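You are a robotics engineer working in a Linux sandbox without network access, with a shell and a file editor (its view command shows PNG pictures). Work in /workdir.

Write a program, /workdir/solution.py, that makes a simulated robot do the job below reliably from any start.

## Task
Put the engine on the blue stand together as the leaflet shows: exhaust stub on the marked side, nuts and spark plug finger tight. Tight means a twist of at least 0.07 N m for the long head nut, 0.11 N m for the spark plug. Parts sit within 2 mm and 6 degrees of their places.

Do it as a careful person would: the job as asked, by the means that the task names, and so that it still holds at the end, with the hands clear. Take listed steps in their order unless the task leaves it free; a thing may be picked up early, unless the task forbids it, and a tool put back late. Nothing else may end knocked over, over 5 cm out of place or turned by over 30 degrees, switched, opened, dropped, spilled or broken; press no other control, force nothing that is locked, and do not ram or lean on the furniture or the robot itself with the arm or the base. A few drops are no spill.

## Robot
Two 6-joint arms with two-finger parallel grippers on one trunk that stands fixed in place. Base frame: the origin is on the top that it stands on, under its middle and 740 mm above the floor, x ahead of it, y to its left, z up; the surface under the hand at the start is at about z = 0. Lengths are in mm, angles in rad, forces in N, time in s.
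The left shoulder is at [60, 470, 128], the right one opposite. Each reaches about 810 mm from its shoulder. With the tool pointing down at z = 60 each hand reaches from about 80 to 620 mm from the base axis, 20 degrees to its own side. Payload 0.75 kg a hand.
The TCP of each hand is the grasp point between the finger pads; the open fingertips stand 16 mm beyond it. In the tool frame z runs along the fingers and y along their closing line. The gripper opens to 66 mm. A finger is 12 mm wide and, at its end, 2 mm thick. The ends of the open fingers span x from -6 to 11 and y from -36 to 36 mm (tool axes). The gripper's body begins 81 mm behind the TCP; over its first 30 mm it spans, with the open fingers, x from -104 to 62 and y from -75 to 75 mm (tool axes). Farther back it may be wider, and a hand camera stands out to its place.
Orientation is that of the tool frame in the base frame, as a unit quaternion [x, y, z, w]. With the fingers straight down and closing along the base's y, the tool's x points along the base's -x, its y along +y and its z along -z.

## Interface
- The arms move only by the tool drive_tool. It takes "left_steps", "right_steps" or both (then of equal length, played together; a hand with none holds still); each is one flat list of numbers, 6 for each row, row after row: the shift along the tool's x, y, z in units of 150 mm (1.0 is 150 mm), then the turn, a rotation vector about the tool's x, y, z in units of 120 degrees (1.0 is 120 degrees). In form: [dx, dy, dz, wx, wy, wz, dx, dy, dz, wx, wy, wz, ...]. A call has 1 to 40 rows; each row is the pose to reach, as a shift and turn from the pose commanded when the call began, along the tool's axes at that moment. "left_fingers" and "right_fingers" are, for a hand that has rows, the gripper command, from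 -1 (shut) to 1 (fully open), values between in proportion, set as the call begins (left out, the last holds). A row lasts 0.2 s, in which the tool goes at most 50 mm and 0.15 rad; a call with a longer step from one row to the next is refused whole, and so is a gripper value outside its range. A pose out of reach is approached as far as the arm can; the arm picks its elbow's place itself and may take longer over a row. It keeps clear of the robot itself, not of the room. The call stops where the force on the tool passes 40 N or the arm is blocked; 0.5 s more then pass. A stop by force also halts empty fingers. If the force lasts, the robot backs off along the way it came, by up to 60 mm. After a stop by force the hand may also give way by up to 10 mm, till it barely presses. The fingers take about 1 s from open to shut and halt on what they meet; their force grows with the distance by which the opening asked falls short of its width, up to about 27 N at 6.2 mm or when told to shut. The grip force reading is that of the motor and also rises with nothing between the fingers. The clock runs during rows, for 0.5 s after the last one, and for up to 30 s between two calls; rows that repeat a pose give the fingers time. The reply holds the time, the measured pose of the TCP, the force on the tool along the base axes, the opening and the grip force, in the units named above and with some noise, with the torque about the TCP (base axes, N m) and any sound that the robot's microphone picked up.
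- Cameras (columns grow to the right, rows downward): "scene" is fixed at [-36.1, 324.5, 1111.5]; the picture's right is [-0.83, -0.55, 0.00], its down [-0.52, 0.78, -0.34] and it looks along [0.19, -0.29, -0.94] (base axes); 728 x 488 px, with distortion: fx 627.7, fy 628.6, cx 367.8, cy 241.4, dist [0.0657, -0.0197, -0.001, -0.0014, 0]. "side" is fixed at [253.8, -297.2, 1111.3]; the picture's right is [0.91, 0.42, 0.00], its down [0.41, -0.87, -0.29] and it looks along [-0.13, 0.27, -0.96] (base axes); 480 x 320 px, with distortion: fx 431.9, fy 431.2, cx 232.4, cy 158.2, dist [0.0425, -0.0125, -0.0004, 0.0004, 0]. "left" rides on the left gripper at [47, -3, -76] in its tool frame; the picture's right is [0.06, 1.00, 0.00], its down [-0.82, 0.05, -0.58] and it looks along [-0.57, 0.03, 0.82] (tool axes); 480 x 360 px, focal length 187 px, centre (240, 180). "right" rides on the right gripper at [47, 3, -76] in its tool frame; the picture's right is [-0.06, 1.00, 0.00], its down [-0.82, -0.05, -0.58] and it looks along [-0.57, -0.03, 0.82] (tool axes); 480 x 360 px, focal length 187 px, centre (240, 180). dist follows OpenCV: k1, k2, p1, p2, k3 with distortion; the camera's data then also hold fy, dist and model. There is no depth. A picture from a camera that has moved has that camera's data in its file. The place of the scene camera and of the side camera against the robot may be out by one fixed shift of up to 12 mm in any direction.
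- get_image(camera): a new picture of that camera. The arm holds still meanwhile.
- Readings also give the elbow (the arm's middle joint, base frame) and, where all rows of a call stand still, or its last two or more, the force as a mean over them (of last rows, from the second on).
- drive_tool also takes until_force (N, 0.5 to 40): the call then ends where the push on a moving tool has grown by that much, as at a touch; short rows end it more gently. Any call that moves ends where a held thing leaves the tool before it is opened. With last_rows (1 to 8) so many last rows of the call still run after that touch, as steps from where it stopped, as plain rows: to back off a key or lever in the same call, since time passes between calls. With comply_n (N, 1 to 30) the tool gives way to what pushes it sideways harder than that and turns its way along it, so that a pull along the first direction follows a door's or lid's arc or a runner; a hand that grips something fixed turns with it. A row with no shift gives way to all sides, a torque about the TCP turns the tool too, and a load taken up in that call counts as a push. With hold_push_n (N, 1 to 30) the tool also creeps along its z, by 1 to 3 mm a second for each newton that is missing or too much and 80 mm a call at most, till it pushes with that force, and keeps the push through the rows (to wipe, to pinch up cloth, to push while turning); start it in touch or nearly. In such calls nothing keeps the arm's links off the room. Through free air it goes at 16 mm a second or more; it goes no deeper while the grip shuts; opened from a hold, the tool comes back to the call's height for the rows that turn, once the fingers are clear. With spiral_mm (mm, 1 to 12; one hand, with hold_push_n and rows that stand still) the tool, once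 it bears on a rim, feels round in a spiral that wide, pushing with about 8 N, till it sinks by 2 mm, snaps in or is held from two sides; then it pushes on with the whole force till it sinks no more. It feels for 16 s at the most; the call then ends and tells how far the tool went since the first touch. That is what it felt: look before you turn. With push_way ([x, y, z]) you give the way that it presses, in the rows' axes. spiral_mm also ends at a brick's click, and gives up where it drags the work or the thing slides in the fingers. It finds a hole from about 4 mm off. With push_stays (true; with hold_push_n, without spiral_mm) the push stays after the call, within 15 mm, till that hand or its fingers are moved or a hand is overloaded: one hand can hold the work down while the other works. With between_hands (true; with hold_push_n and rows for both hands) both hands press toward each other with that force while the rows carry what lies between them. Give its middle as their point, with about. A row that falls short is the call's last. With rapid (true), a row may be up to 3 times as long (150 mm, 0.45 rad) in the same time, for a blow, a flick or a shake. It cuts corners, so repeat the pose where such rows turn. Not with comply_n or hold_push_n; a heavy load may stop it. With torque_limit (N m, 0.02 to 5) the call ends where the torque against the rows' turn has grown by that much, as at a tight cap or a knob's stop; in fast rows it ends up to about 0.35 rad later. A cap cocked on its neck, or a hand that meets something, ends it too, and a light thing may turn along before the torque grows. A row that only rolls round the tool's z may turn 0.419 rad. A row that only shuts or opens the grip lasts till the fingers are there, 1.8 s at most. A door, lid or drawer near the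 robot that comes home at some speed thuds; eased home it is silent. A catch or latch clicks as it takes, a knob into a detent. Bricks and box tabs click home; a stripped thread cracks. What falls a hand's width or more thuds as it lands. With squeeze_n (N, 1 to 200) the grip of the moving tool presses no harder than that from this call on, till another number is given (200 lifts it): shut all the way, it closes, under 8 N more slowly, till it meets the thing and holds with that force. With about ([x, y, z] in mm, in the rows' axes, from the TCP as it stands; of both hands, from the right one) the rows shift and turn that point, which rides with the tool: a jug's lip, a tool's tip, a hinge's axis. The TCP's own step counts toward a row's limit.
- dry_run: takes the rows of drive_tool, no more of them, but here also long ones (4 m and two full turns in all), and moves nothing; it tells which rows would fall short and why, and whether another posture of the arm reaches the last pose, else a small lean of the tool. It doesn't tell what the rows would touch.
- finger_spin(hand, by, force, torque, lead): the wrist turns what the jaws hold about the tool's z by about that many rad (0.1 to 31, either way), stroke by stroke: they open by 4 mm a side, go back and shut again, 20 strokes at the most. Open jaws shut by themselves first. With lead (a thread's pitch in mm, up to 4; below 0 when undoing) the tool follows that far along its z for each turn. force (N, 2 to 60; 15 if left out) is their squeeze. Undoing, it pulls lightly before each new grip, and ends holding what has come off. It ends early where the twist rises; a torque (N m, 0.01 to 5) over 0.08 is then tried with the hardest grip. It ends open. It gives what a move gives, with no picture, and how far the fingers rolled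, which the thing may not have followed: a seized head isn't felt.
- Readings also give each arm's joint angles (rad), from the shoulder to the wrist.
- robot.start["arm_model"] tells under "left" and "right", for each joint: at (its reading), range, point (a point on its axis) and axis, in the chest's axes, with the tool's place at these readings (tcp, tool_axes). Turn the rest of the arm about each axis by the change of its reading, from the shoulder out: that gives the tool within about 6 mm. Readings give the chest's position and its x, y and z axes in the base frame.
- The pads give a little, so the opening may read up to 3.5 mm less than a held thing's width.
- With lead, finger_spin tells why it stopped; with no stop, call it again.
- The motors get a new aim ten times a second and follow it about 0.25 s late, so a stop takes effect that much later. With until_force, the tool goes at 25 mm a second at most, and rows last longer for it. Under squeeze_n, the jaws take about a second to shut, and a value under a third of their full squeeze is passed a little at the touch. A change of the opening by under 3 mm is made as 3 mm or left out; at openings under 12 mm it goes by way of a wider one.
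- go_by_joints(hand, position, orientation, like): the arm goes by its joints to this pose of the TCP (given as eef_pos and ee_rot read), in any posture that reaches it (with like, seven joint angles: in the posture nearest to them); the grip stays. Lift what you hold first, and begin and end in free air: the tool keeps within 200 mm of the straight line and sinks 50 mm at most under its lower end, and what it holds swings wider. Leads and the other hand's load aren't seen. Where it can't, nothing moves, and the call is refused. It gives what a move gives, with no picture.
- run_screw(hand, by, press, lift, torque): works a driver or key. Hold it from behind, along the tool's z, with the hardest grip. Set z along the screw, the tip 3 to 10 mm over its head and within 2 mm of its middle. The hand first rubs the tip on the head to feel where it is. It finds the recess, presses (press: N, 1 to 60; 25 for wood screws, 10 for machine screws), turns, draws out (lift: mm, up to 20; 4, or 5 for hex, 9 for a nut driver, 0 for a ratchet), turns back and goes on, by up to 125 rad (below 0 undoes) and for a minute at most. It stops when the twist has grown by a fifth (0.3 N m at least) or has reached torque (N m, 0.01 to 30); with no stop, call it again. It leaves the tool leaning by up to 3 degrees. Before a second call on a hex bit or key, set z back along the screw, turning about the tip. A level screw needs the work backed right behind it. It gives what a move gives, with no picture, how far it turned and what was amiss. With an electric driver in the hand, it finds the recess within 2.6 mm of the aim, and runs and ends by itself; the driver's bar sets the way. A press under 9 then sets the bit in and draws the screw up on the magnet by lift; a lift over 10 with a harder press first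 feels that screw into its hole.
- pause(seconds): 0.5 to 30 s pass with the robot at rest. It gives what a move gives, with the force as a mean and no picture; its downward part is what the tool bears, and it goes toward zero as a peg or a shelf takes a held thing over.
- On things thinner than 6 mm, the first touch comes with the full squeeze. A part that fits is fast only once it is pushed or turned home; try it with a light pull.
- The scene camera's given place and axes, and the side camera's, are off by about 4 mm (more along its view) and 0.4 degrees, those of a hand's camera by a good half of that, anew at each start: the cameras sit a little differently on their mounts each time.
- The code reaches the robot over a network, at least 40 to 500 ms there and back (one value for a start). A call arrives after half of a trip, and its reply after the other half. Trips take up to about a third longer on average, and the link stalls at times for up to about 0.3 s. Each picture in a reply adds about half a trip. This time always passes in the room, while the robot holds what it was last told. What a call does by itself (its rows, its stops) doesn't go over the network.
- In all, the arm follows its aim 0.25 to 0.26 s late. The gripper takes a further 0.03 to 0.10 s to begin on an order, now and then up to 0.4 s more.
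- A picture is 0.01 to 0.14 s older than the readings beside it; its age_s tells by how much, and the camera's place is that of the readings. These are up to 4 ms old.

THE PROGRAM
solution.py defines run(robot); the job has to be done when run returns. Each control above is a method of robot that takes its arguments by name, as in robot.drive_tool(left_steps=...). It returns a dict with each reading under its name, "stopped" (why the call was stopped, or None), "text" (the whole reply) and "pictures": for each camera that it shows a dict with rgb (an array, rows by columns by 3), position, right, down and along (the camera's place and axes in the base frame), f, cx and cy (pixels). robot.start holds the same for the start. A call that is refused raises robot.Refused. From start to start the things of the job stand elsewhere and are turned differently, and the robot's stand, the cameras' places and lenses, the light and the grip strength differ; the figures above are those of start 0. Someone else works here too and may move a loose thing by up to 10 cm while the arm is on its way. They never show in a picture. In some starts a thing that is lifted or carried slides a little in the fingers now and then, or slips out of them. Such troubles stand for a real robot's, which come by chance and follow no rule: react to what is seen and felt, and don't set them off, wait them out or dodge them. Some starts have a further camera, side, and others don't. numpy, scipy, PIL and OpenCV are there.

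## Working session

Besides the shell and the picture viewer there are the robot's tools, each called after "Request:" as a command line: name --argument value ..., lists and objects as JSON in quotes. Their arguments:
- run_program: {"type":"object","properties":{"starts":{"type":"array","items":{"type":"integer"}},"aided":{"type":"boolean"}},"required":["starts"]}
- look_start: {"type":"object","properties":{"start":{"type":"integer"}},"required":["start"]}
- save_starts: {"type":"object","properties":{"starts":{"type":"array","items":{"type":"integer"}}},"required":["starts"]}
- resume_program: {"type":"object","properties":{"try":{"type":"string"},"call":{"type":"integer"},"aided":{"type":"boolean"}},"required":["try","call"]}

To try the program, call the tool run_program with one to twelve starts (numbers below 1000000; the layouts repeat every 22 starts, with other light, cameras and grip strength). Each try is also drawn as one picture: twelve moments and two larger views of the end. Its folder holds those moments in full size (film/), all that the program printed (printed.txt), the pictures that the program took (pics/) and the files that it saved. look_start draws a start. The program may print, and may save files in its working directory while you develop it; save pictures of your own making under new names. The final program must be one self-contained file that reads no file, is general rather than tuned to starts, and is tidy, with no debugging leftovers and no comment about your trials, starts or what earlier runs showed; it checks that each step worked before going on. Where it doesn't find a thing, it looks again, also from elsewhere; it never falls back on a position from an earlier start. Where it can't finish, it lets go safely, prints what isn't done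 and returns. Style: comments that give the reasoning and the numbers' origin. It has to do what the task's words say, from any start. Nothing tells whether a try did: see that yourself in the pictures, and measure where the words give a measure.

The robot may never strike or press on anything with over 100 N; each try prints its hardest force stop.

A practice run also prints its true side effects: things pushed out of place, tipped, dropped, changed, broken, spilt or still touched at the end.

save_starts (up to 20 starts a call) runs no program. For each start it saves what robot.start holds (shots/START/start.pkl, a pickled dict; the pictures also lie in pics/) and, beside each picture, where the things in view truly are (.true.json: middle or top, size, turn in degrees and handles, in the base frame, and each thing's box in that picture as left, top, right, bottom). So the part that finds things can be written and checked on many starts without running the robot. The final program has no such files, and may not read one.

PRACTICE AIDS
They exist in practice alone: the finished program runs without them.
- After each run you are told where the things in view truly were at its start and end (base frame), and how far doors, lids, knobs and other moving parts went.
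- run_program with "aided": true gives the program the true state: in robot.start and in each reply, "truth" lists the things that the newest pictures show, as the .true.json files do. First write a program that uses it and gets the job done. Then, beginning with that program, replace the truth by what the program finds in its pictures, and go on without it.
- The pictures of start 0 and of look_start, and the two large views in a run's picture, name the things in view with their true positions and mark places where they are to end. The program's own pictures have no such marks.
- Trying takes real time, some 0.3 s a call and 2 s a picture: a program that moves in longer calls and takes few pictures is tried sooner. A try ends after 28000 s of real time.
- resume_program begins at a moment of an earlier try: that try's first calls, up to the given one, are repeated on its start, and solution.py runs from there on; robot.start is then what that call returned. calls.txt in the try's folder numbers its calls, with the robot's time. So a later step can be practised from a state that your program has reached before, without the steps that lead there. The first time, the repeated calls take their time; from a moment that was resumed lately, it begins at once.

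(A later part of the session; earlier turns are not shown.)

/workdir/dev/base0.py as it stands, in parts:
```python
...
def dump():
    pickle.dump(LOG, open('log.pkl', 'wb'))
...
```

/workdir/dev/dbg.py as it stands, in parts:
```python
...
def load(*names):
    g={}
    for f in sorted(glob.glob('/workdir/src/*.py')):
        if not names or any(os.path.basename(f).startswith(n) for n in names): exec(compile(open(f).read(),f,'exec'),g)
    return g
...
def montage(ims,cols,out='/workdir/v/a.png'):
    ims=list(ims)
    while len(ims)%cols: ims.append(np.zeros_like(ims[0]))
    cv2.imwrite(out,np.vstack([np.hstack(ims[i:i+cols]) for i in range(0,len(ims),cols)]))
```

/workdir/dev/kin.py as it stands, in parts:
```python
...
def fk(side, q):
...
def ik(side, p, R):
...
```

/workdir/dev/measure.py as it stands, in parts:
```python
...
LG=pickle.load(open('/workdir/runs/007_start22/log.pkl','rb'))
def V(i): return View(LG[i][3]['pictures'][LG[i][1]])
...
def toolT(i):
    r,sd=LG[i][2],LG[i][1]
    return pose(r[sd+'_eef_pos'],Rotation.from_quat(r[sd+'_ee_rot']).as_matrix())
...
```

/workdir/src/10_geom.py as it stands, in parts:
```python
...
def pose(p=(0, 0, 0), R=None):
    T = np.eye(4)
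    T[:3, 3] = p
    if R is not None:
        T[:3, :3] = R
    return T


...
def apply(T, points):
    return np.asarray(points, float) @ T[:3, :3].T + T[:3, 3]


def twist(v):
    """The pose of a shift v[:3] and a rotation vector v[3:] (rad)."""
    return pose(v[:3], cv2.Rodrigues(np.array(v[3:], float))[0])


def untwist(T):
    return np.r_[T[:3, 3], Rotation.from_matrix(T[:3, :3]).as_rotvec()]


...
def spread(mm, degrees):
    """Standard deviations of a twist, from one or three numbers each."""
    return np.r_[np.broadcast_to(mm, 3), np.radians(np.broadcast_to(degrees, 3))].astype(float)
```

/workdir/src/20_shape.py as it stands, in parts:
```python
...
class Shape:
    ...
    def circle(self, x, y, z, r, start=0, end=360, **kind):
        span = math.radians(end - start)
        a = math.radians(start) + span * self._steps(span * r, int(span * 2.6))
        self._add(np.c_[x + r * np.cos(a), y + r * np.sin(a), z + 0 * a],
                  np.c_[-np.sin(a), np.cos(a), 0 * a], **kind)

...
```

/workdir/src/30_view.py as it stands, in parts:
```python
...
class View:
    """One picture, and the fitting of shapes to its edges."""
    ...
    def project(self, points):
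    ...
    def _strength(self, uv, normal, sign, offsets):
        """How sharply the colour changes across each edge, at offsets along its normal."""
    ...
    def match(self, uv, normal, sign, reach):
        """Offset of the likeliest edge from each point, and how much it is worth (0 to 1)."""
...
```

View /workdir/v/a.png

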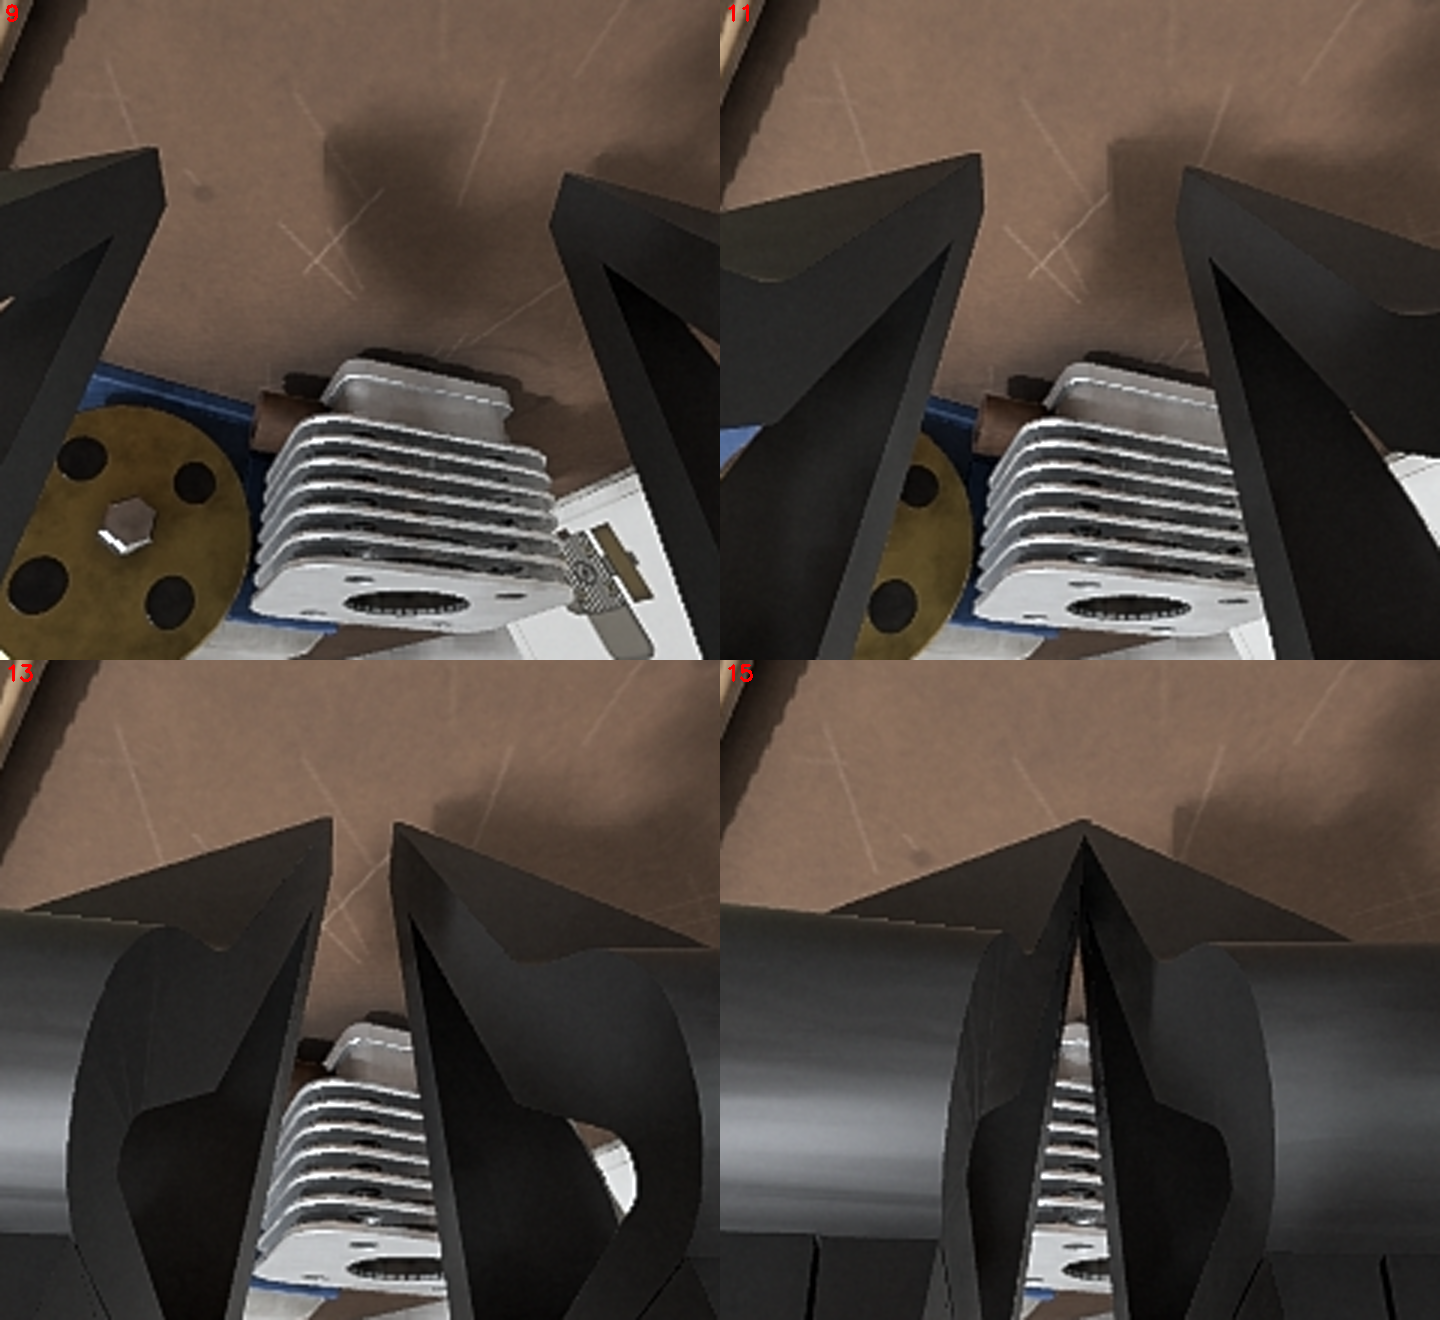

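```bash
cd /workdir; cat > /tmp/a.py <<'E'
import pickle,cv2,numpy as np
L=pickle.load(open('runs/009_start22/log.pkl','rb'))
def g(im): return (255*np.clip(im/255.*1.6,0,1)**.55).astype(np.uint8)
ims=[cv2.resize(g(L[i][3]['pictures'][L[i][1]]['rgb'][90:360,:,::-1]),None,fx=2,fy=2,interpolation=cv2.INTER_CUBIC) for i in (0,2,9,11,12,15)]
cv2.imwrite('v/a.png',np.vstack([np.hstack(ims[i:i+2]) for i in (0,2,4)]))
print({k:v for k,v in L[0][3]['pictures']['right'].items() if k!='rgb'})
for i in range(0,24,3):
    s=pickle.load(open(f'shots/{i}/start.pkl','rb')); print(s['chest position'],s['chest axes'][0],s['pictures']['left']['f'],s['pictures']['right']['f'],list(s['pictures']), s['left_eef_pos'],s['right_eef_pos'])
E
python3 /tmp/a.py
```

```text
{'position': array([ 195.3, -176. ,  288.1]), 'right': array([-0.8367,  0.5475,  0.0133]), 'down': array([0.3638, 0.5376, 0.7606]), 'along': array([ 0.4093,  0.6413, -0.6491]), 'f': 187.3, 'cx': 240.0, 'cy': 180.0, 'age_s': 0.035}
[0.1, 0.0, 127.9] [1.0, 0.0004, 0.0] 187.3 187.3 ['scene', 'right', 'left', 'side'] [299.8, 469.3, 323.6] [289.6, -438.2, 322.3]
[-0.0, -0.1, 127.9] [1.0, 0.0, 0.0] 187.3 187.3 ['scene', 'right', 'left', 'side'] [299.9, 469.2, 323.9] [364.8, -458.8, 321.3]
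[-0.2, 0.1, 127.9] [1.0, 0.0, 0.0] 187.3 187.3 ['scene', 'right', 'left', 'side'] [300.2, 469.1, 323.8] [302.7, -288.9, 321.3]
[0.1, -0.0, 127.9] [1.0, 0.0004, 0.0] 187.3 187.3 ['scene', 'right', 'left', 'side'] [299.8, 469.4, 324.2] [320.4, -338.1, 321.1]
[0.0, 0.1, 127.9] [1.0, 0.0, 0.0] 187.3 187.3 ['scene', 'right', 'left', 'side'] [300.3, 469.6, 324.1] [269.7, -229.7, 321.1]
[0.1, -0.1, 128.1] [1.0, 0.0004, 0.0] 187.3 187.3 ['scene', 'right', 'left', 'side'] [300.3, 470.0, 324.0] [309.7, -418.2, 321.6]
[0.0, 0.0, 127.9] [1.0, 0.0004, 0.0] 187.3 187.3 ['scene', 'right', 'left', 'side'] [300.2, 469.2, 324.0] [281.0, -386.8, 322.4]
[-0.0, 0.1, 128.0] [1.0, 0.0004, 0.0] 187.3 187.3 ['scene', 'right', 'left', 'side'] [300.1, 469.2, 324.2] [324.3, -355.8, 321.6]
```

View /workdir/v/a.png

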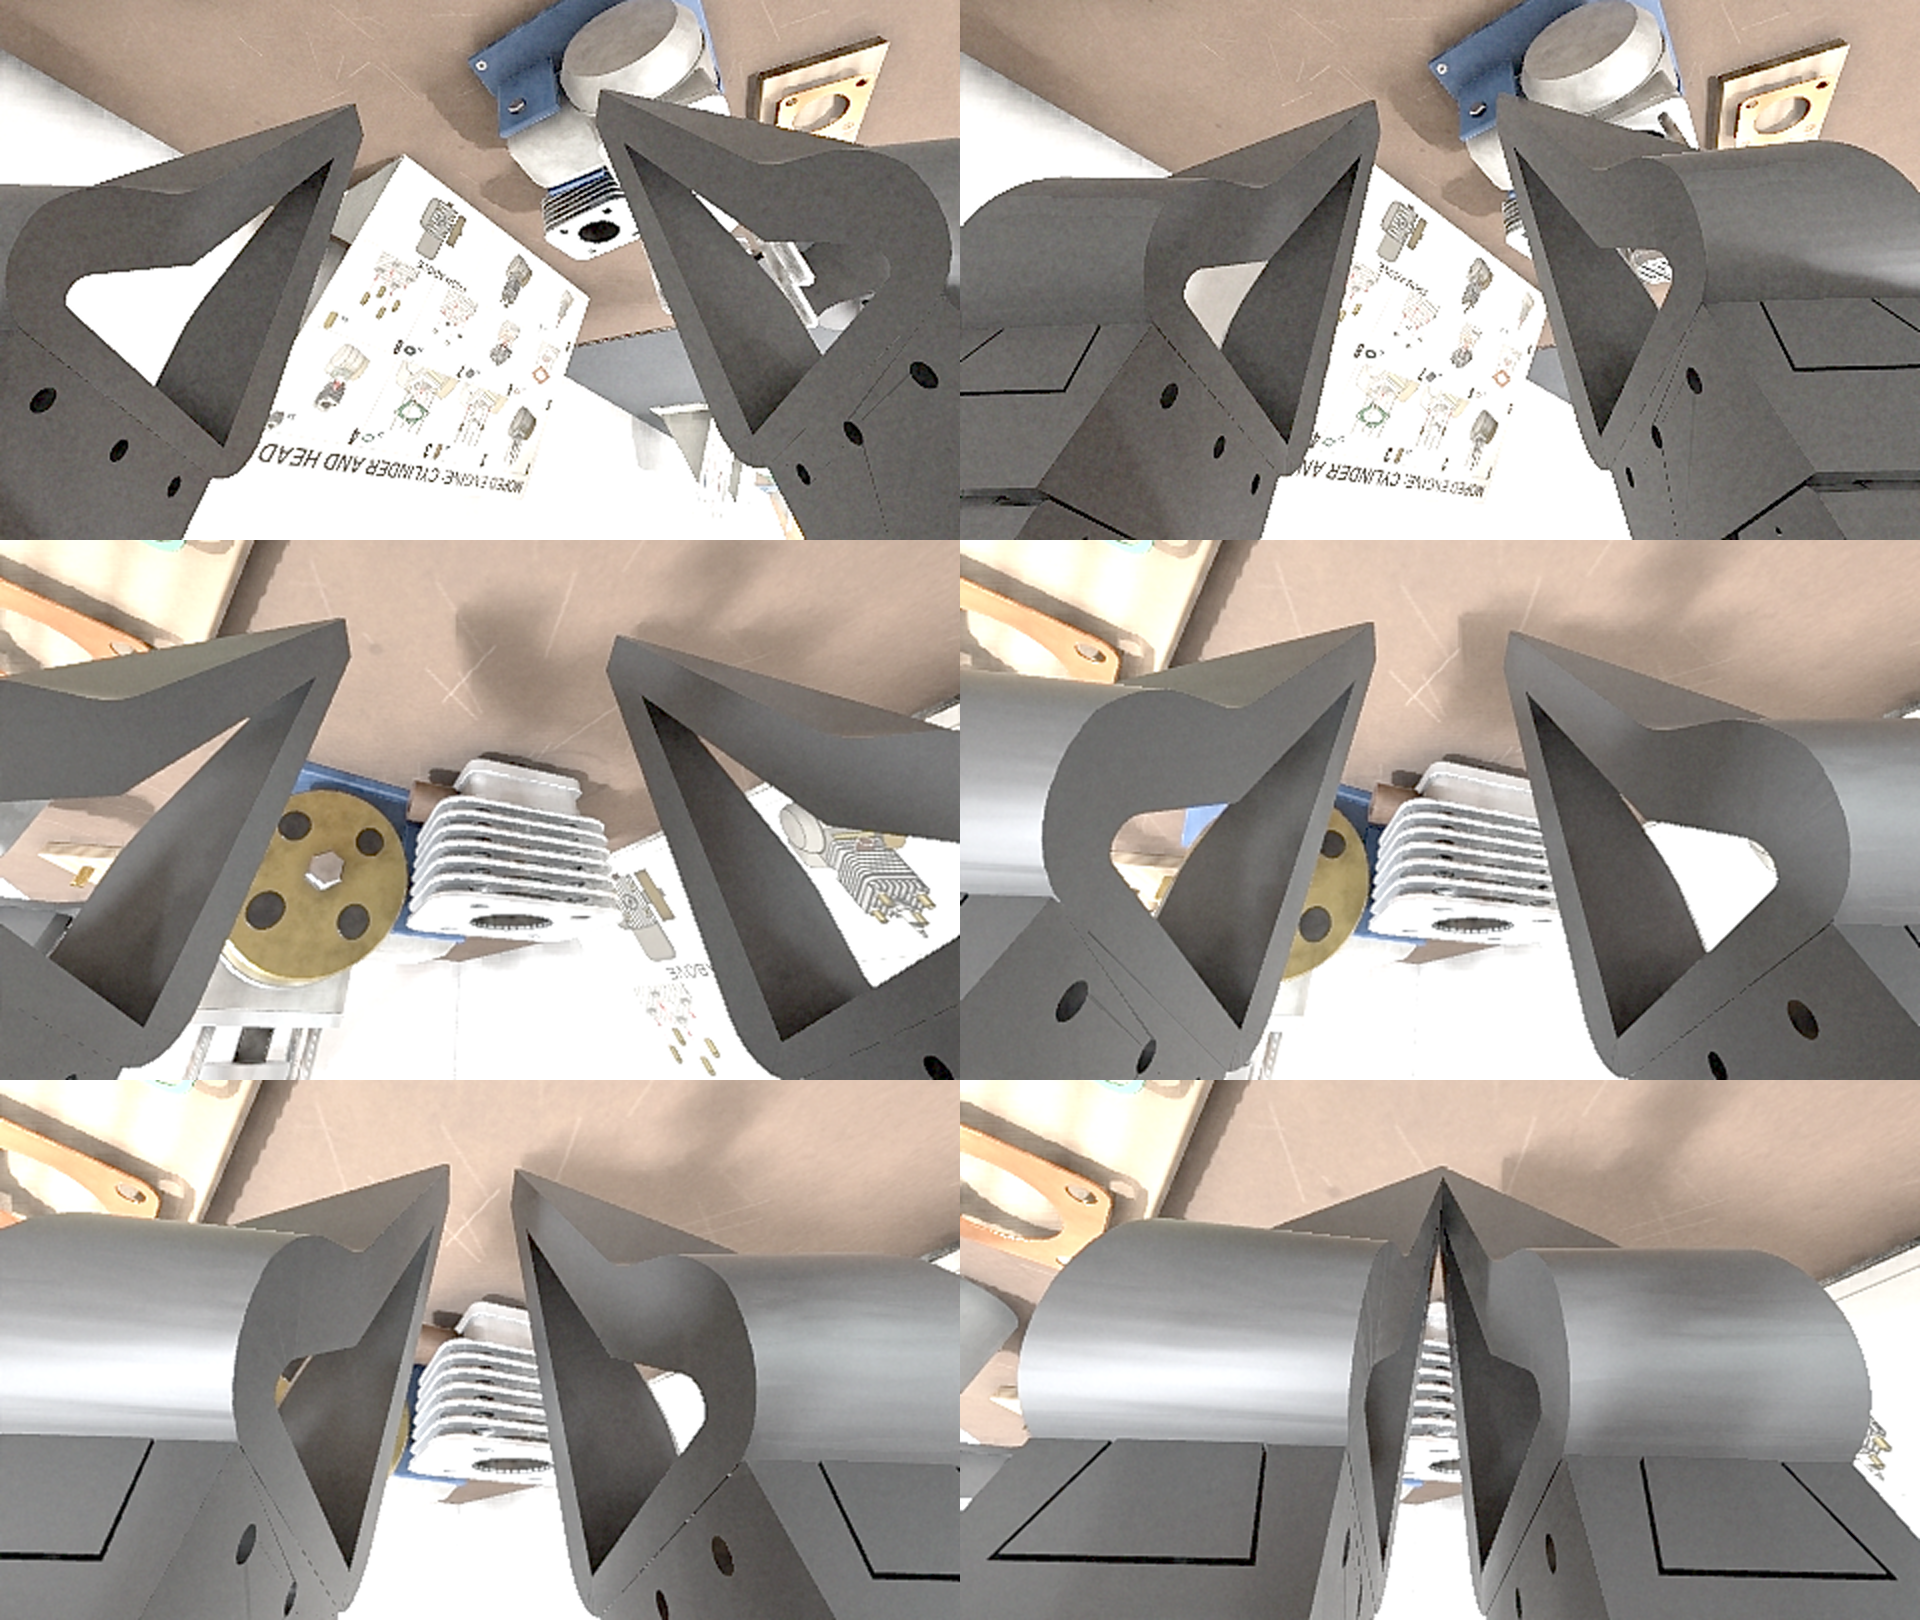

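```bash
cd /workdir; cat > dev/f1.py <<'E'
from dbg import *
globals().update(load('1','2','3'))
from scipy.optimize import least_squares
L=pickle.load(open('/workdir/runs/009_start22/log.pkl','rb'))
def tool(r,sd): return pose(r[sd+'_eef_pos'],Rotation.from_quat(r[sd+'_ee_rot']).as_matrix())
data=[]  # view, mount, width, group
for l in L:
    v=View(l[3]['pictures'][l[1]]); data.append([v,inv(tool(l[2],l[1]))@v.place,l[2][l[1]+'_grip_width'],(22,l[1])])
for i in range(24):
    s=pickle.load(open(f'/workdir/shots/{i}/start.pkl','rb'))
    for sd in('left','right'):
        v=View(s['pictures'][sd]); data.append([v,inv(tool(s,sd))@v.place,s[sd+'_grip_width'],(i,sd)])
for sd in('left','right'):
    M=np.array([untwist(d[1]) for d in data if d[3][1]==sd]); print(sd,M.mean(0).round(4),M.std(0).round(4))
MOUNT={sd:twist(np.mean([untwist(d[1]) for d in data if d[3][1]==sd],0)) for sd in('left','right')}
# hand picks
pk={0:dict(A=[(355,103),(600,89)],B=[(363,135),(598,121)],C=[(334,158),(625,143)],D=[(224,446),(752,435)]),
2:dict(A=[(414,100),(539,93)],B=[(419,132),(538,125)],C=[(401,155),(555,148)],D=[(329,443),(641,437)]),
9:dict(A=[(345,78),(617,95)],B=[(350,117),(608,131)],C=[(316,137),(643,157)],D=[(144,486),(781,501)]),
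11:dict(A=[(413,82),(551,91)],B=[(415,120),(545,127)],C=[(395,142),(566,152)],D=[(281,489),(657,497)])}
def res(x):
    r=[]
    for i,p in pk.items():
        v,M,w,g=data[i]; m=x[12:18] if g[1]=='left' else x[18:24]
        C=inv(MOUNT[g[1]]@twist(m*spread(1,1)))
        for k,n in enumerate('ABCD'):
            for sg,u in zip((-1,1),p[n]):
                P=x[3*k:3*k+3]; r+=list(v.project(apply(C,[[P[0],sg*(P[1]+w/2),P[2]]]))[0]-(np.array(u)/2+[-.25,89.75]))
    return np.r_[r,x[12:]/np.tile([2.3]*3+[.25]*3,2)]
if __name__=='__main__':
    s=least_squares(res,np.r_[11,0,16,0,0,16,11,3,0,15,3,-60,np.zeros(12)])
    print(s.x[:12].reshape(4,3).round(1),s.x[12:].round(2),np.abs(s.fun).max())
E
cd dev; python3 f1.py
```

```text
left [ 47.3646  -2.6063 -75.8493  -0.4896  -0.4626   1.4591] [0.4494 0.5505 0.1851 0.0017 0.0016 0.001 ]
right [ 47.0591   2.8684 -75.8413  -0.4684  -0.4975   1.5748] [7.441e-01 9.612e-01 2.022e-01 1.600e-03 1.700e-03 9.000e-04]
[[ 10.1   0.5  16.7]
 [  0.7   0.4  15.7]
 [  4.3   1.8  -2.7]
 [-15.2   7.3 -56. ]] [-0.3   0.12  4.92  0.02  0.02 -0.13  0.46 -0.16 -4.95 -0.03 -0.09 -0.11] 2.1515147775245254
```

```bash
cd /workdir/dev; cat > f2.py <<'E'
from f1 import *
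for d in data[:3]+data[9:11]+data[18:30]+data[62:64]: print(d[3],d[1][:3,3].round(2),np.degrees(untwist(inv(MOUNT[d[3][1]])@d[1])[3:]).round(2))
groups=sorted({d[3] for d in data}); G={g:k for k,g in enumerate(groups)}
par=np.array([10.1,.5,16.7, .7,.4,15.7, 4.3,1.8,-2.7, -15.2,7.3,-56, -20,6,-45, 25,22,-25, 10.1,1,16.7])
names='A B C D E F A2'.split()
lines=[(0,1,0),(1,4,0),(6,5,0),(2,3,0)]
def pts(par,w):
    P=par.reshape(-1,3); out=[];dirs=[];sg=[]
    for s in(-1,1):
        for a,b,_ in lines:
            n=5 if a==0 else 20
            t=(np.arange(n)+.5)/n if a else np.linspace(.15,.85,n)
            Q=P[a]+np.outer(t,P[b]-P[a]); D=np.tile(P[b]-P[a],(n,1))
            Q[:,1]=s*(Q[:,1]+w/2); D[:,1]*=s; out.append(Q); dirs.append(D/np.linalg.norm(D[0])); sg+=[s*{0:1,1:1,6:-1,2:1}[a]]*n
    return np.vstack(out),np.vstack(dirs),np.array(sg)
def proj(par,m,d):
    v,M,w,g=d; C=inv(MOUNT[g[1]]@twist(m*spread(1,1))); P,D,sg=pts(par,w)
    uv=v.project(apply(C,P)); al=v.project(apply(C,P+.05*D))-uv; al/=np.linalg.norm(al,axis=1)[:,None]
    return uv,np.c_[al[:,1],-al[:,0]],sg
m=np.zeros((len(groups),6)); m[G[22,'left'],2]=4.9; m[G[22,'right'],2]=-4.9
# initial silhouette points from hand picks
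def r0(x):
    p=par.copy(); p[12:18]=x; r=[]
    for i,(e1,e2,f1,f2) in {0:((250,458),(735,440),(185,152),(870,146)),2:((345,440),(624,440),(215,172),(760,147)),9:((198,460),(720,462),(0,137),(900,178)),11:((296,485),(628,470),(185,146),(830,182))}.items():
        uv,nr,sg=proj(p,m[G[data[i][3]]],data[i])
        for u,k in((e1,24),(e2,65+24),(f1,44),(f2,65+44)): r.append((np.array(u)/2+[-.25,89.75]-uv[k])@nr[k])
    return np.r_[r,(x[2]+50)*5,(x[5]+20)*5]
s=least_squares(r0,par[12:18]); par[12:18]=s.x; print(s.x.round(1),s.fun.round(1))
for d in data[18:]:
    if d[3][0]==22: continue
    best=None
    for z in np.arange(-9,9.1,1):
      for x in(-1,0,1):
       for y in(-1,0,1):
        uv,nr,sg=proj(par,np.r_[x,y,z,0,0,0],d); st=d[0]._strength(uv,nr,0*sg,np.array([-.5,0,.5])).max(1); sc=(st/(st+10)).mean()
        if best is None or sc>best[0]: best=(sc,x,y,z)
    m[G[d[3]],:3]=best[1:]
n=len(par)
for reach in(3,3,2,2,1.5,1.5,1.2,1.2):
    H=np.zeros((n+m.size,)*2); gr=np.zeros(len(H)); sh=[]
    for d in data:
        if d[2]<15: continue
        k=G[d[3]]; uv,nr,sg=proj(par,m[k],d); ok=(uv>4).all(1)&(uv<d[0].size-5).all(1)
        off,worth=d[0].match(uv,nr,0*sg,reach); J=np.zeros((len(uv),len(H)))
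        for j in range(n): J[:,j]=((proj(par+np.eye(n)[j]*1e-3,m[k],d)[0]-uv)*nr).sum(1)/1e-3
        for j in range(6): J[:,n+6*k+j]=((proj(par,m[k]+np.eye(6)[j]*1e-3,d)[0]-uv)*nr).sum(1)/1e-3
        w=ok*worth/(1+(off/(.4*reach))**2)**2; H+=J.T@(w[:,None]*J)*9; gr+=J.T@(w*off)*9; sh.append((ok*worth*np.exp(-(off/.8)**2)).sum()/ok.sum())
    pr=np.tile(1/np.array([1,1,4,.25,.25,.25])**2,len(m)); H[n:,n:]+=np.diag(pr); gr[n:]-=pr*m.ravel(); H[:n,:n]+=np.eye(n)*.3
    x=np.linalg.solve(H,gr); par+=x[:n]; m+=x[n:].reshape(-1,6)
for a,p in zip(names,par.reshape(-1,3)): print(a,p.round(2))
print(np.round(sh,2)); print(m.mean(0).round(2),m.std(0).round(2))
np.set_printoptions(suppress=True,linewidth=200)
for g in groups[:16]+groups[-4:]:
    d=[d for d in data if d[3]==g][-1]; print(g,m[G[g]].round(2),(d[1][:3,3]-MOUNT[g[1]][:3,3]).round(2))
pickle.dump((par,m,groups,MOUNT),open('fing.pkl','wb'))
ims=[]
for i in(0,2,9,11,18,19):
    d=data[i]; im=cv2.resize((255*np.clip(d[0].rgb[:,:,::-1]/255.*1.6,0,1)**.55).astype(np.uint8),None,fx=2,fy=2,interpolation=cv2.INTER_CUBIC)
    for u in proj(par,m[G[d[3]]],d)[0]: cv2.circle(im,tuple(((u*2+.5)*16).astype(int)),20,(0,0,255),-1,cv2.LINE_AA,4)
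    ims.append(im[180:])
montage(ims,2)
E
python3 f2.py
```

```text
left [ 47.3646  -2.6063 -75.8493  -0.4896  -0.4626   1.4591] [0.4494 0.5505 0.1851 0.0017 0.0016 0.001 ]
right [ 47.0591   2.8684 -75.8413  -0.4684  -0.4975   1.5748] [7.441e-01 9.612e-01 2.022e-01 1.600e-03 1.700e-03 9.000e-04]
(22, 'right') [ 47.31   4.12 -76.14] [ 0.07  0.01 -0.05]
(22, 'right') [ 47.15   3.72 -75.93] [ 0.09  0.03 -0.03]
(22, 'right') [ 47.63   4.   -75.76] [ 0.02 -0.01  0.02]
(22, 'left') [ 47.42  -2.17 -76.23] [ 0.01 -0.03 -0.06]
(22, 'left') [ 47.58  -2.22 -75.9 ] [ 0.04 -0.09 -0.11]
(0, 'left') [ 47.52  -3.09 -75.68] [-0.08 -0.   -0.02]
(0, 'right') [ 46.22   2.45 -75.58] [-0.09  0.05 -0.03]
(1, 'left') [ 47.87  -2.35 -75.56] [-0.17  0.06  0.05]
(1, 'right') [ 48.07   1.94 -75.75] [-0.17  0.12 -0.01]
(2, 'left') [ 47.26  -2.99 -75.66] [-0.07 -0.01  0.01]
(2, 'right') [ 46.25   2.42 -76.07] [-0.01 -0.04  0.06]
(3, 'left') [ 47.77  -3.54 -75.96] [-0.01  0.09  0.12]
(3, 'right') [ 45.98   2.15 -75.99] [-0.05 -0.01  0.06]
(4, 'left') [ 48.15  -2.68 -75.65] [ 0.01  0.15 -0.  ]
(4, 'right') [ 47.26   1.34 -75.56] [ 0.04 -0.01 -0.09]
(5, 'left') [ 47.25  -2.41 -75.87] [-0.01  0.06  0.13]
(5, 'right') [ 47.47   2.09 -75.77] [-0.02  0.03  0.06]
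(22, 'left') [ 47.07  -1.79 -76.07] [ 0.08 -0.09 -0.06]
(22, 'right') [ 48.46   2.59 -75.45] [ 0.03 -0.11 -0.05]
[-24.9   8.3 -50.   16.9  19.8 -20. ] [-1.9  2.  -2.  -1.  -2.  -4.1 -0.5  2.   1.5 -2.6 -0.8 -0.7 -1.3  0.8
  5.1  1.9 -0.  -0. ]
A [10.16 -0.07 16.09]
B [-0.95 -0.16 16.02]
C [ 2.23  1.87 -1.94]
D [-17.26   7.33 -55.24]
E [-25.02   6.61 -50.22]
F [ 16.18  18.2  -20.97]
A2 [ 8.48  1.93 16.94]
[0.88 0.9  0.93 0.9  0.91 0.86 0.9  0.91 0.93 0.93 0.77 0.76 0.34 0.73
 0.75 0.7  0.68 0.83 0.65 0.83 0.73 0.8  0.51 0.69 0.71 0.72 0.77 0.74
 0.8  0.55 0.71 0.54 0.72 0.75 0.74 0.69 0.34 0.8  0.52 0.42 0.74 0.73
 0.76 0.34 0.78 0.79 0.71 0.82 0.68 0.85 0.69 0.53 0.85 0.7  0.71 0.81
 0.78 0.82]
[-0.06 -0.01 -0.15 -0.01  0.    0.05] [0.99 1.13 3.56 0.11 0.21 0.19]
(0, 'left') [-0.33  0.2  -1.5   0.1   0.13 -0.2 ] [ 0.15 -0.48  0.17]
(0, 'right') [ 0.33 -0.13 -0.55 -0.06 -0.16  0.17] [-0.84 -0.42  0.27]
(1, 'left') [-1.06 -0.32  3.15  0.09 -0.02 -0.1 ] [0.5  0.26 0.29]
(1, 'right') [-1.02 -0.06 -2.7  -0.13 -0.35  0.41] [ 1.01 -0.92  0.09]
(2, 'left') [ 0.53 -1.12  1.93 -0.02  0.02  0.06] [-0.1  -0.39  0.19]
(2, 'right') [-0.58  1.47 -2.48  0.04 -0.04 -0.14] [-0.81 -0.45 -0.23]
(3, 'left') [ 0.61  0.08  3.99 -0.12 -0.11 -0.03] [ 0.4  -0.94 -0.11]
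(3, 'right') [ 0.43  0.96  0.45 -0.   -0.22 -0.09] [-1.08 -0.72 -0.15]
(4, 'left') [-0.26  1.29  4.34 -0.1   0.06  0.3 ] [ 0.78 -0.07  0.2 ]
(4, 'right') [ 2.11 -1.34 -6.25  0.25 -0.15 -0.01] [ 0.2  -1.53  0.28]
(5, 'left') [-1.02 -0.91  0.29  0.18 -0.04  0.15] [-0.11  0.19 -0.02]
(5, 'right') [ 2.25 -0.64  0.28 -0.03 -0.19 -0.15] [ 0.41 -0.78  0.07]
(6, 'left') [-0.94 -1.64 -5.86  0.06 -0.16  0.47] [ 0.71  0.36 -0.1 ]
(6, 'right') [-0.14  1.19  6.56 -0.07 -0.21  0.12] [ 0.06 -1.29 -0.03]
(7, 'left') [-1.4   0.96  2.44 -0.12  0.17  0.26] [-0.81 -1.02 -0.13]
(7, 'right') [-1.7  -0.15 -0.48 -0.11 -0.21  0.15] [-0.85  0.77 -0.05]
(22, 'left') [-0.38  1.23  6.55 -0.04  0.11 -0.02] [-0.29  0.82 -0.22]
(22, 'right') [ 0.9   1.12 -3.46  0.07 -0.19 -0.07] [ 1.4  -0.28  0.39]
(23, 'left') [ 0.48 -1.25 -3.18  0.24  0.39  0.11] [-0.34 -0.94 -0.02]
(23, 'right') [-0.5  -1.44  1.35 -0.08  0.12  0.1 ] [-1.    0.06 -0.13]
```

View /workdir/v/a.png

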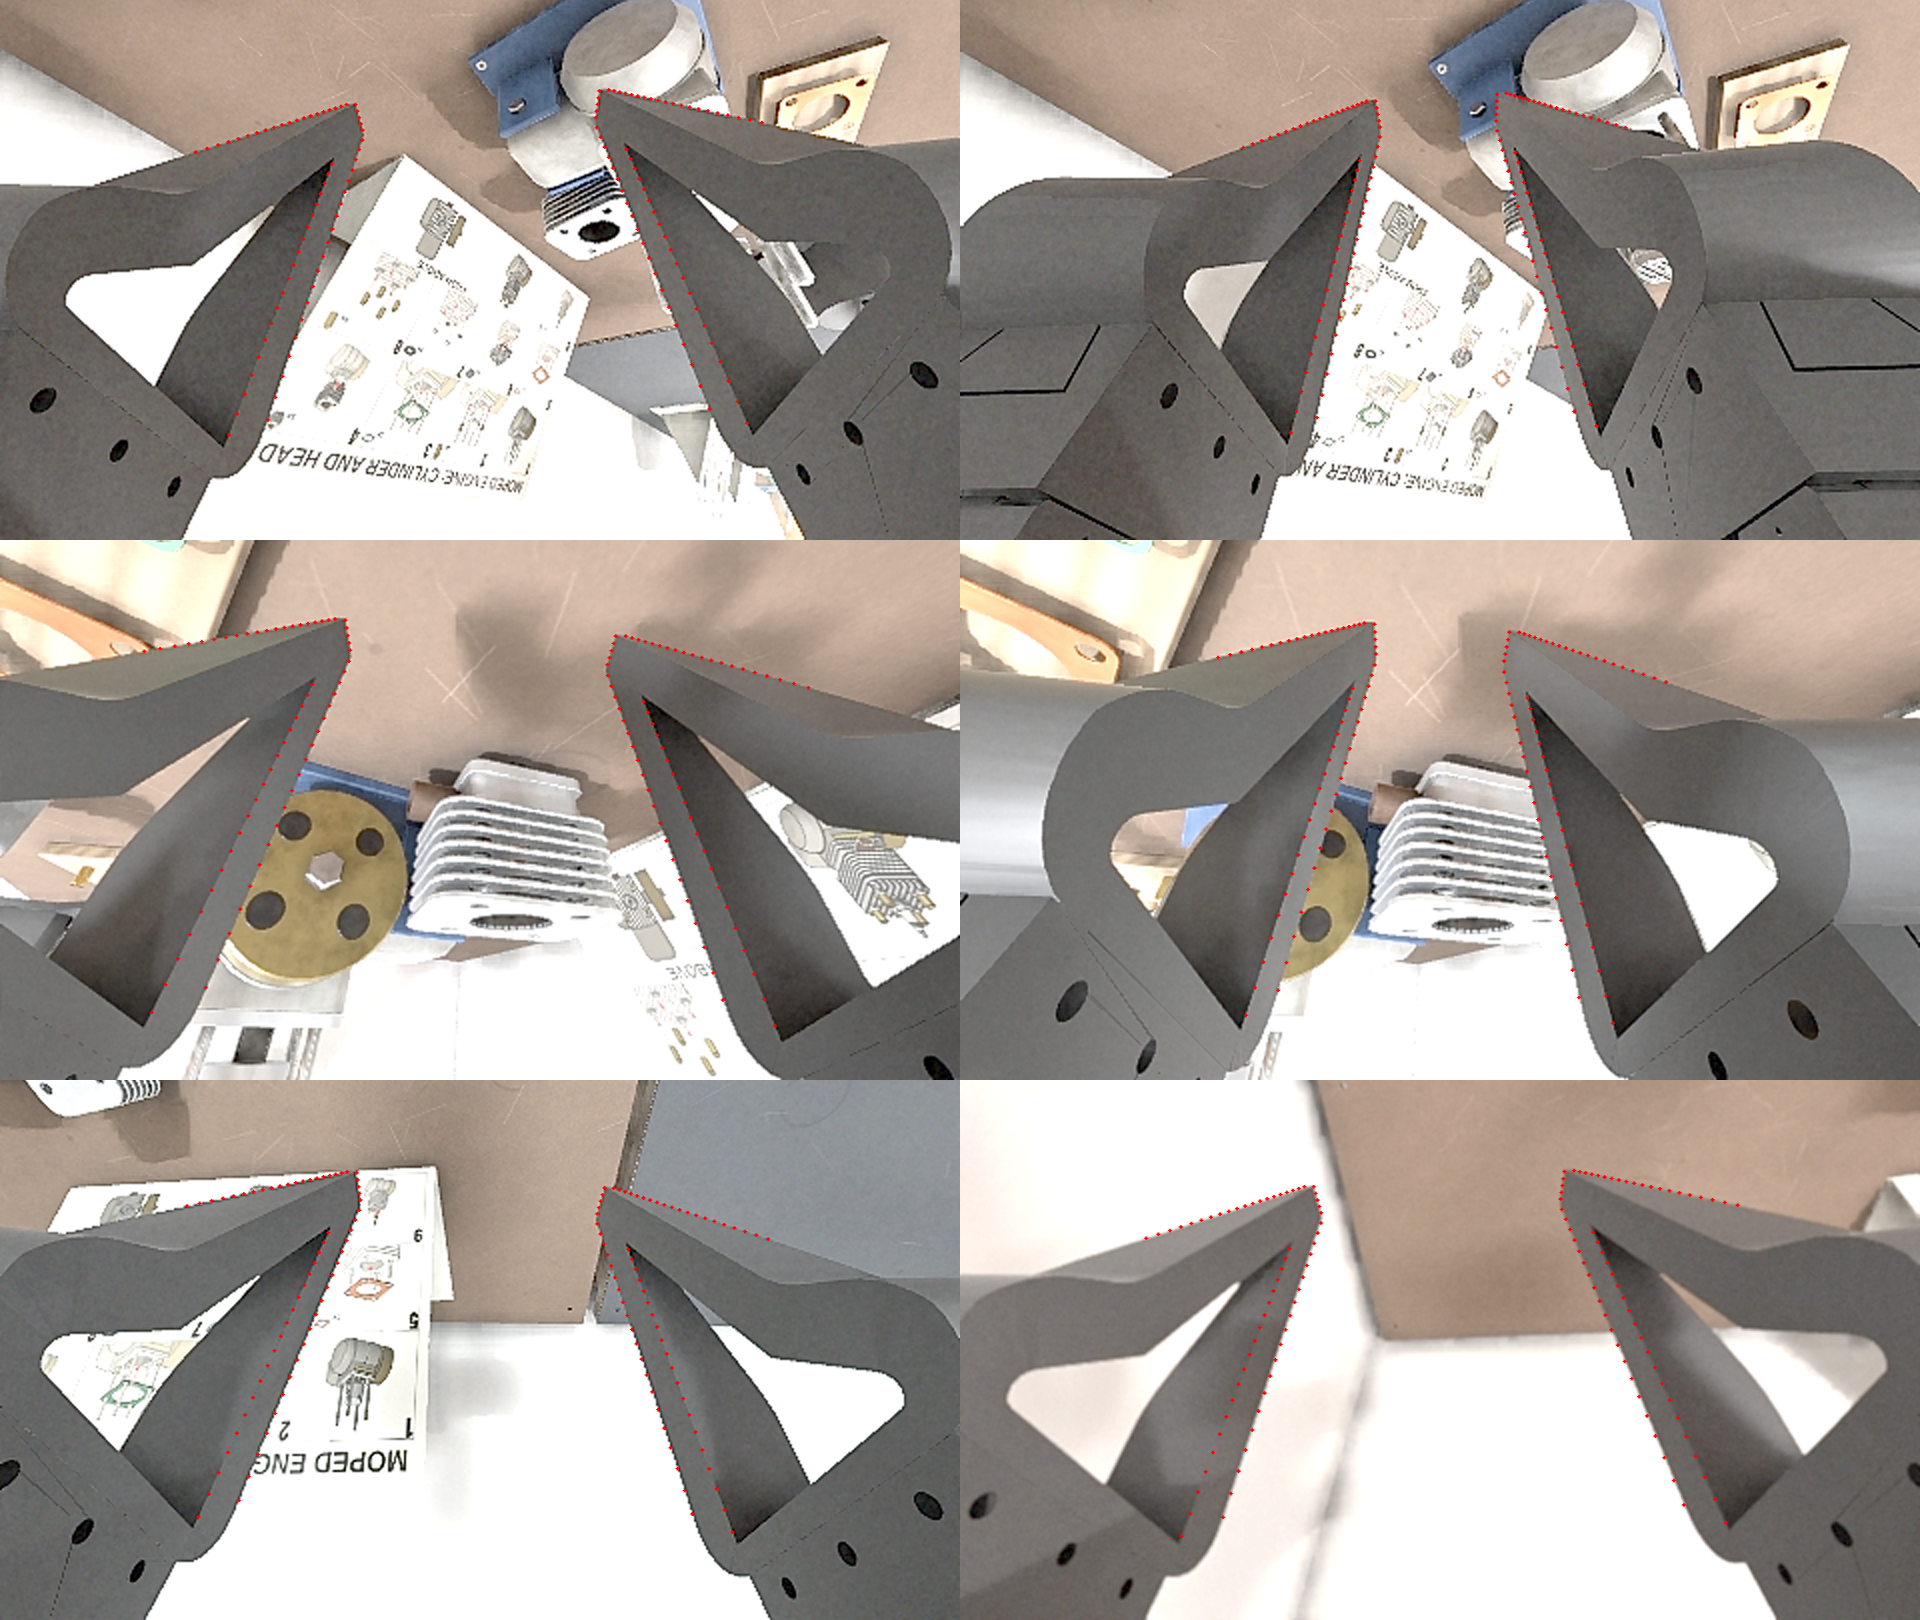

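```bash
cd /workdir/dev; cat > /tmp/a.py <<'E'
import sys; sys.path.insert(0,'/workdir/dev')
from measure import *
exec(open('/workdir/dev/base0.py').read().split('LOG = []')[0]); exec(open('/workdir/dev/kin.py').read().split('def pose(')[0])
np.set_printoptions(suppress=True,linewidth=200)
for i,l in enumerate(LG):
    v=V(i); M=inv(toolT(i))@v.place; sd=l[1]
    q=np.delete(l[2][sd+'_joint angles'],2); p,R=fk(sd,q)
    print(i,sd,M[:3,3].round(2),np.degrees(untwist(M)[3:]).round(2),'fk',(p-toolT(i)[:3,3]).round(1), np.round(1000*(ik(sd,toolT(i)[:3,3],toolT(i)[:3,:3])-q),1))
E
python3 /tmp/a.py; cat ../runs/007_start22/calls.txt | head -20
```

```text
0 left [ 46.98  -2.4  -76.48] [-28.08 -26.51  83.49] fk [ 0.5 -0.3  0.5] [ 0.1 -1.8  4.4  3.7 -1.1 -1.3]
1 left [ 47.79  -2.61 -76.05] [-27.98 -26.46  83.41] fk [ 0.5 -0.3  0.5] [ 0.1 -1.8  4.4  3.7 -1.1 -1.3]
2 right [ 46.42   4.21 -75.58] [-26.95 -28.35  90.24] fk [ 0.2  0.5 -0.4] [ 0.4 -2.   1.9 -1.  -0.1  1.6]
3 right [ 47.09   3.96 -75.65] [-26.82 -28.39  90.41] fk [-0.3  0.6  0.2] [-0.8 -1.8  2.8 -0.6 -1.3 -0.5]
4 right [ 46.81   4.17 -75.5 ] [-26.76 -28.52  90.4 ] fk [0.4 0.5 0.1] [-0.3 -1.8  2.4  1.9  0.9 -2.3]
5 right [ 46.32   3.41 -75.3 ] [-26.92 -28.37  90.24] fk [-0.   0.5 -0.1] [-1.2 -2.5  3.8  2.2 -1.7  0.9]
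6 right [ 45.92   3.27 -74.94] [-26.97 -28.49  90.37] fk [-0.5  0.3 -0.1] [-1.6 -0.2  0.3  1.2  0.5 -0.8]
7 right [ 47.3    3.98 -75.62] [-26.85 -28.43  90.27] fk [-0.3  0.4 -0.5] [-0.2 -0.1 -1.7 -1.2  2.5  0.1]
8 right [ 47.79   3.21 -75.33] [-26.64 -28.54  90.17] fk [ 0.2  0.2 -0.1] [-0.1 -1.8  1.5  0.2 -0.9  1.5]
9 right [ 46.81   3.99 -75.84] [-26.96 -28.23  90.16] fk [-0.1  0.4  0. ] [-0.1 -2.1  1.8 -1.2 -1.2  0.8]
10 right [ 48.15   3.25 -75.05] [-26.61 -28.44  90.2 ] fk [-0.   0.8 -0.2] [-0.6 -2.6  2.6 -1.1 -0.5  2.6]
11 right [ 46.12   2.9  -75.1 ] [-26.99 -28.49  90.36] fk [ 0.5  0.2 -0.5] [-0.1 -1.9  1.6  2.   0.9 -1.1]
12 right [ 46.57   3.42 -74.78] [-27.05 -28.7   90.06] fk [ 0.3  0.3 -0.5] [ 0.9 -2.1  0.1 -1.2  1.9  2.7]
13 right [ 46.38   2.6  -74.78] [-27.04 -28.61  90.28] fk [ 0.4  0.1 -0.2] [-0.  -1.3  1.5  0.5 -0.   2.1]
14 right [ 46.3    2.46 -74.74] [-27.09 -28.53  90.25] fk [ 0.1  0.2 -0.5] [-1.2 -2.6  1.7  1.3 -0.2  0.9]
15 right [ 46.81   3.81 -75.55] [-26.93 -28.38  90.34] fk [ 0.   0.4 -0.6] [ 0.2 -2.9  1.  -0.8  1.   1.1]
16 left [ 47.64  -2.43 -76.36] [-27.96 -26.53  83.54] fk [ 0.7 -0.1 -0.4] [ 1.4 -3.   3.4 -0.1 -3.1  1.8]
17 left [ 47.36  -2.4  -76.56] [-28.04 -26.61  83.48] fk [ 0.1 -0.2 -0.7] [ 0.3 -2.6  1.6 -0.7 -2.2  2.4]
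18 left [ 47.37  -2.43 -76.47] [-28.25 -26.51  83.46] fk [ 0.5 -0.4 -0.2] [ 0.  -1.9  1.3  0.1  1.1  1.1]
19 left [ 47.12  -3.   -76.2 ] [-28.17 -26.59  83.5 ] fk [ 0.2 -0.4  0.2] [-0.3 -1.5  2.7  0.5 -1.2 -1.4]
20 left [ 47.46  -2.05 -75.92] [-28.02 -26.59  83.5 ] fk [-0.  -0.8 -0.6] [ 0.1 -2.8  2.3 -1.4  0.7  0.4]
21 left [ 46.72  -1.86 -76.11] [-27.85 -26.4   83.61] fk [ 0.6 -0.3 -0.7] [ 1.4 -2.5  1.8 -1.5  0.1  0.6]
22 left [ 47.52  -2.55 -77.87] [-27.69 -24.91  82.72] fk [-0.3 -0.5 -0.4] [-0.7 -3.3  3.9 -1.  -3.6  1.8]
23 left [ 47.66  -2.54 -76.21] [-28.15 -26.54  83.53] fk [ 0.5 -0.4 -0.2] [-0.4 -1.9  0.9 -0.2  2.2  0.3]
24 left [ 47.32  -2.32 -76.27] [-28.12 -26.55  83.47] fk [ 0.4 -0.3  0.1] [ 0.2 -1.5  1.8  0.4 -0.7  0.5]
25 left [ 47.53  -2.4  -76.13] [-27.93 -26.76  83.53] fk [ 0.4 -0.2 -0.7] [ 1.3 -3.1  0.7  3.8  0.6 -4.1]
26 left [ 47.05  -1.76 -75.87] [-27.91 -26.46  83.46] fk [ 0.4 -0.6 -0.3] [ 1.7 -2.1  1.8 -2.2  2.1  2.3]
27 left [ 46.76  -2.03 -75.97] [-27.9  -26.36  83.64] fk [ 0.1 -0.3 -0.3] [-1.  -3.4  1.5 -0.  -0.5  1.2]
28 left [ 47.8   -2.89 -75.98] [-28.16 -26.61  83.58] fk [ 0.6 -0.4  0. ] [-1.1 -1.2  1.   1.4  2.2  0.1]
29 left [ 47.35  -3.45 -76.38] [-28.22 -26.56  83.54] fk [ 0.2  0.1 -0.3] [-0.7 -0.9  0.6  1.3  1.  -1. ]
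30 left [ 47.14  -3.95 -75.94] [-28.31 -26.46  83.68] fk [-0.  -0.  -0.6] [ 0.5 -0.9 -1.  -0.7  2.4  1.3]
31 left [ 46.22  -2.99 -75.3 ] [-28.1  -26.35  83.66] fk [-0.2 -0.2 -0.5] [-0.9 -2.4  0.3 -0.4  0.5 -0.8]
32 left [ 46.74  -2.15 -76.18] [-27.88 -26.4   83.56] fk [ 0.1 -0.4 -0.2] [-0.2 -2.2  1.3 -0.7 -0.2 -0.5]
33 left [ 46.9   -3.7  -75.85] [-28.24 -26.42  83.67] fk [ 0.1 -0.3 -0.3] [-0.6 -0.4 -0.2 -0.8  2.2  0.7]
34 left [ 47.1   -2.13 -76.19] [-27.93 -26.49  83.64] fk [ 0.5 -0.7  0.1] [ 0.7 -1.5  2.7 -0.6 -0.3  1.4]
35 left [ 46.86  -3.81 -76.1 ] [-28.25 -26.53  83.6 ] fk [ 0.1 -0.1 -0.2] [-0.3 -0.   0.4  0.5  1.1 -0.8]
36 left [ 46.79  -2.06 -75.63] [-27.99 -26.4   83.63] fk [ 0.5 -0.2  0.2] [ 0.2 -1.6  3.3 -5.2 -1.6  6.3]
37 left [ 46.75  -1.81 -75.56] [-27.92 -26.31  83.56] fk [ 0.3  0.1 -1. ] [ 1.8 -2.4  1.1 -2.9  2.   4.1]
38 left [ 46.71  -2.2  -75.41] [-27.96 -26.34  83.6 ] fk [ 0.5 -0.1 -0.4] [ 1.1 -2.1  2.5 -2.1 -0.   3.6]
1 2.1 s drive_tool
2 6.6 s drive_tool
3 6.9 s get_image
4 10.7 s drive_tool
5 10.9 s get_image
6 13.9 s drive_tool
7 16.3 s drive_tool
8 16.5 s get_image
9 18.4 s drive_tool
10 18.6 s get_image
11 20.7 s drive_tool
12 20.9 s get_image
13 22.9 s drive_tool
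14 23.1 s get_image
15 25.0 s drive_tool
16 25.2 s get_image
17 28.8 s drive_tool
18 29.1 s get_image
19 31.7 s drive_tool
20 34.7 s drive_tool
```

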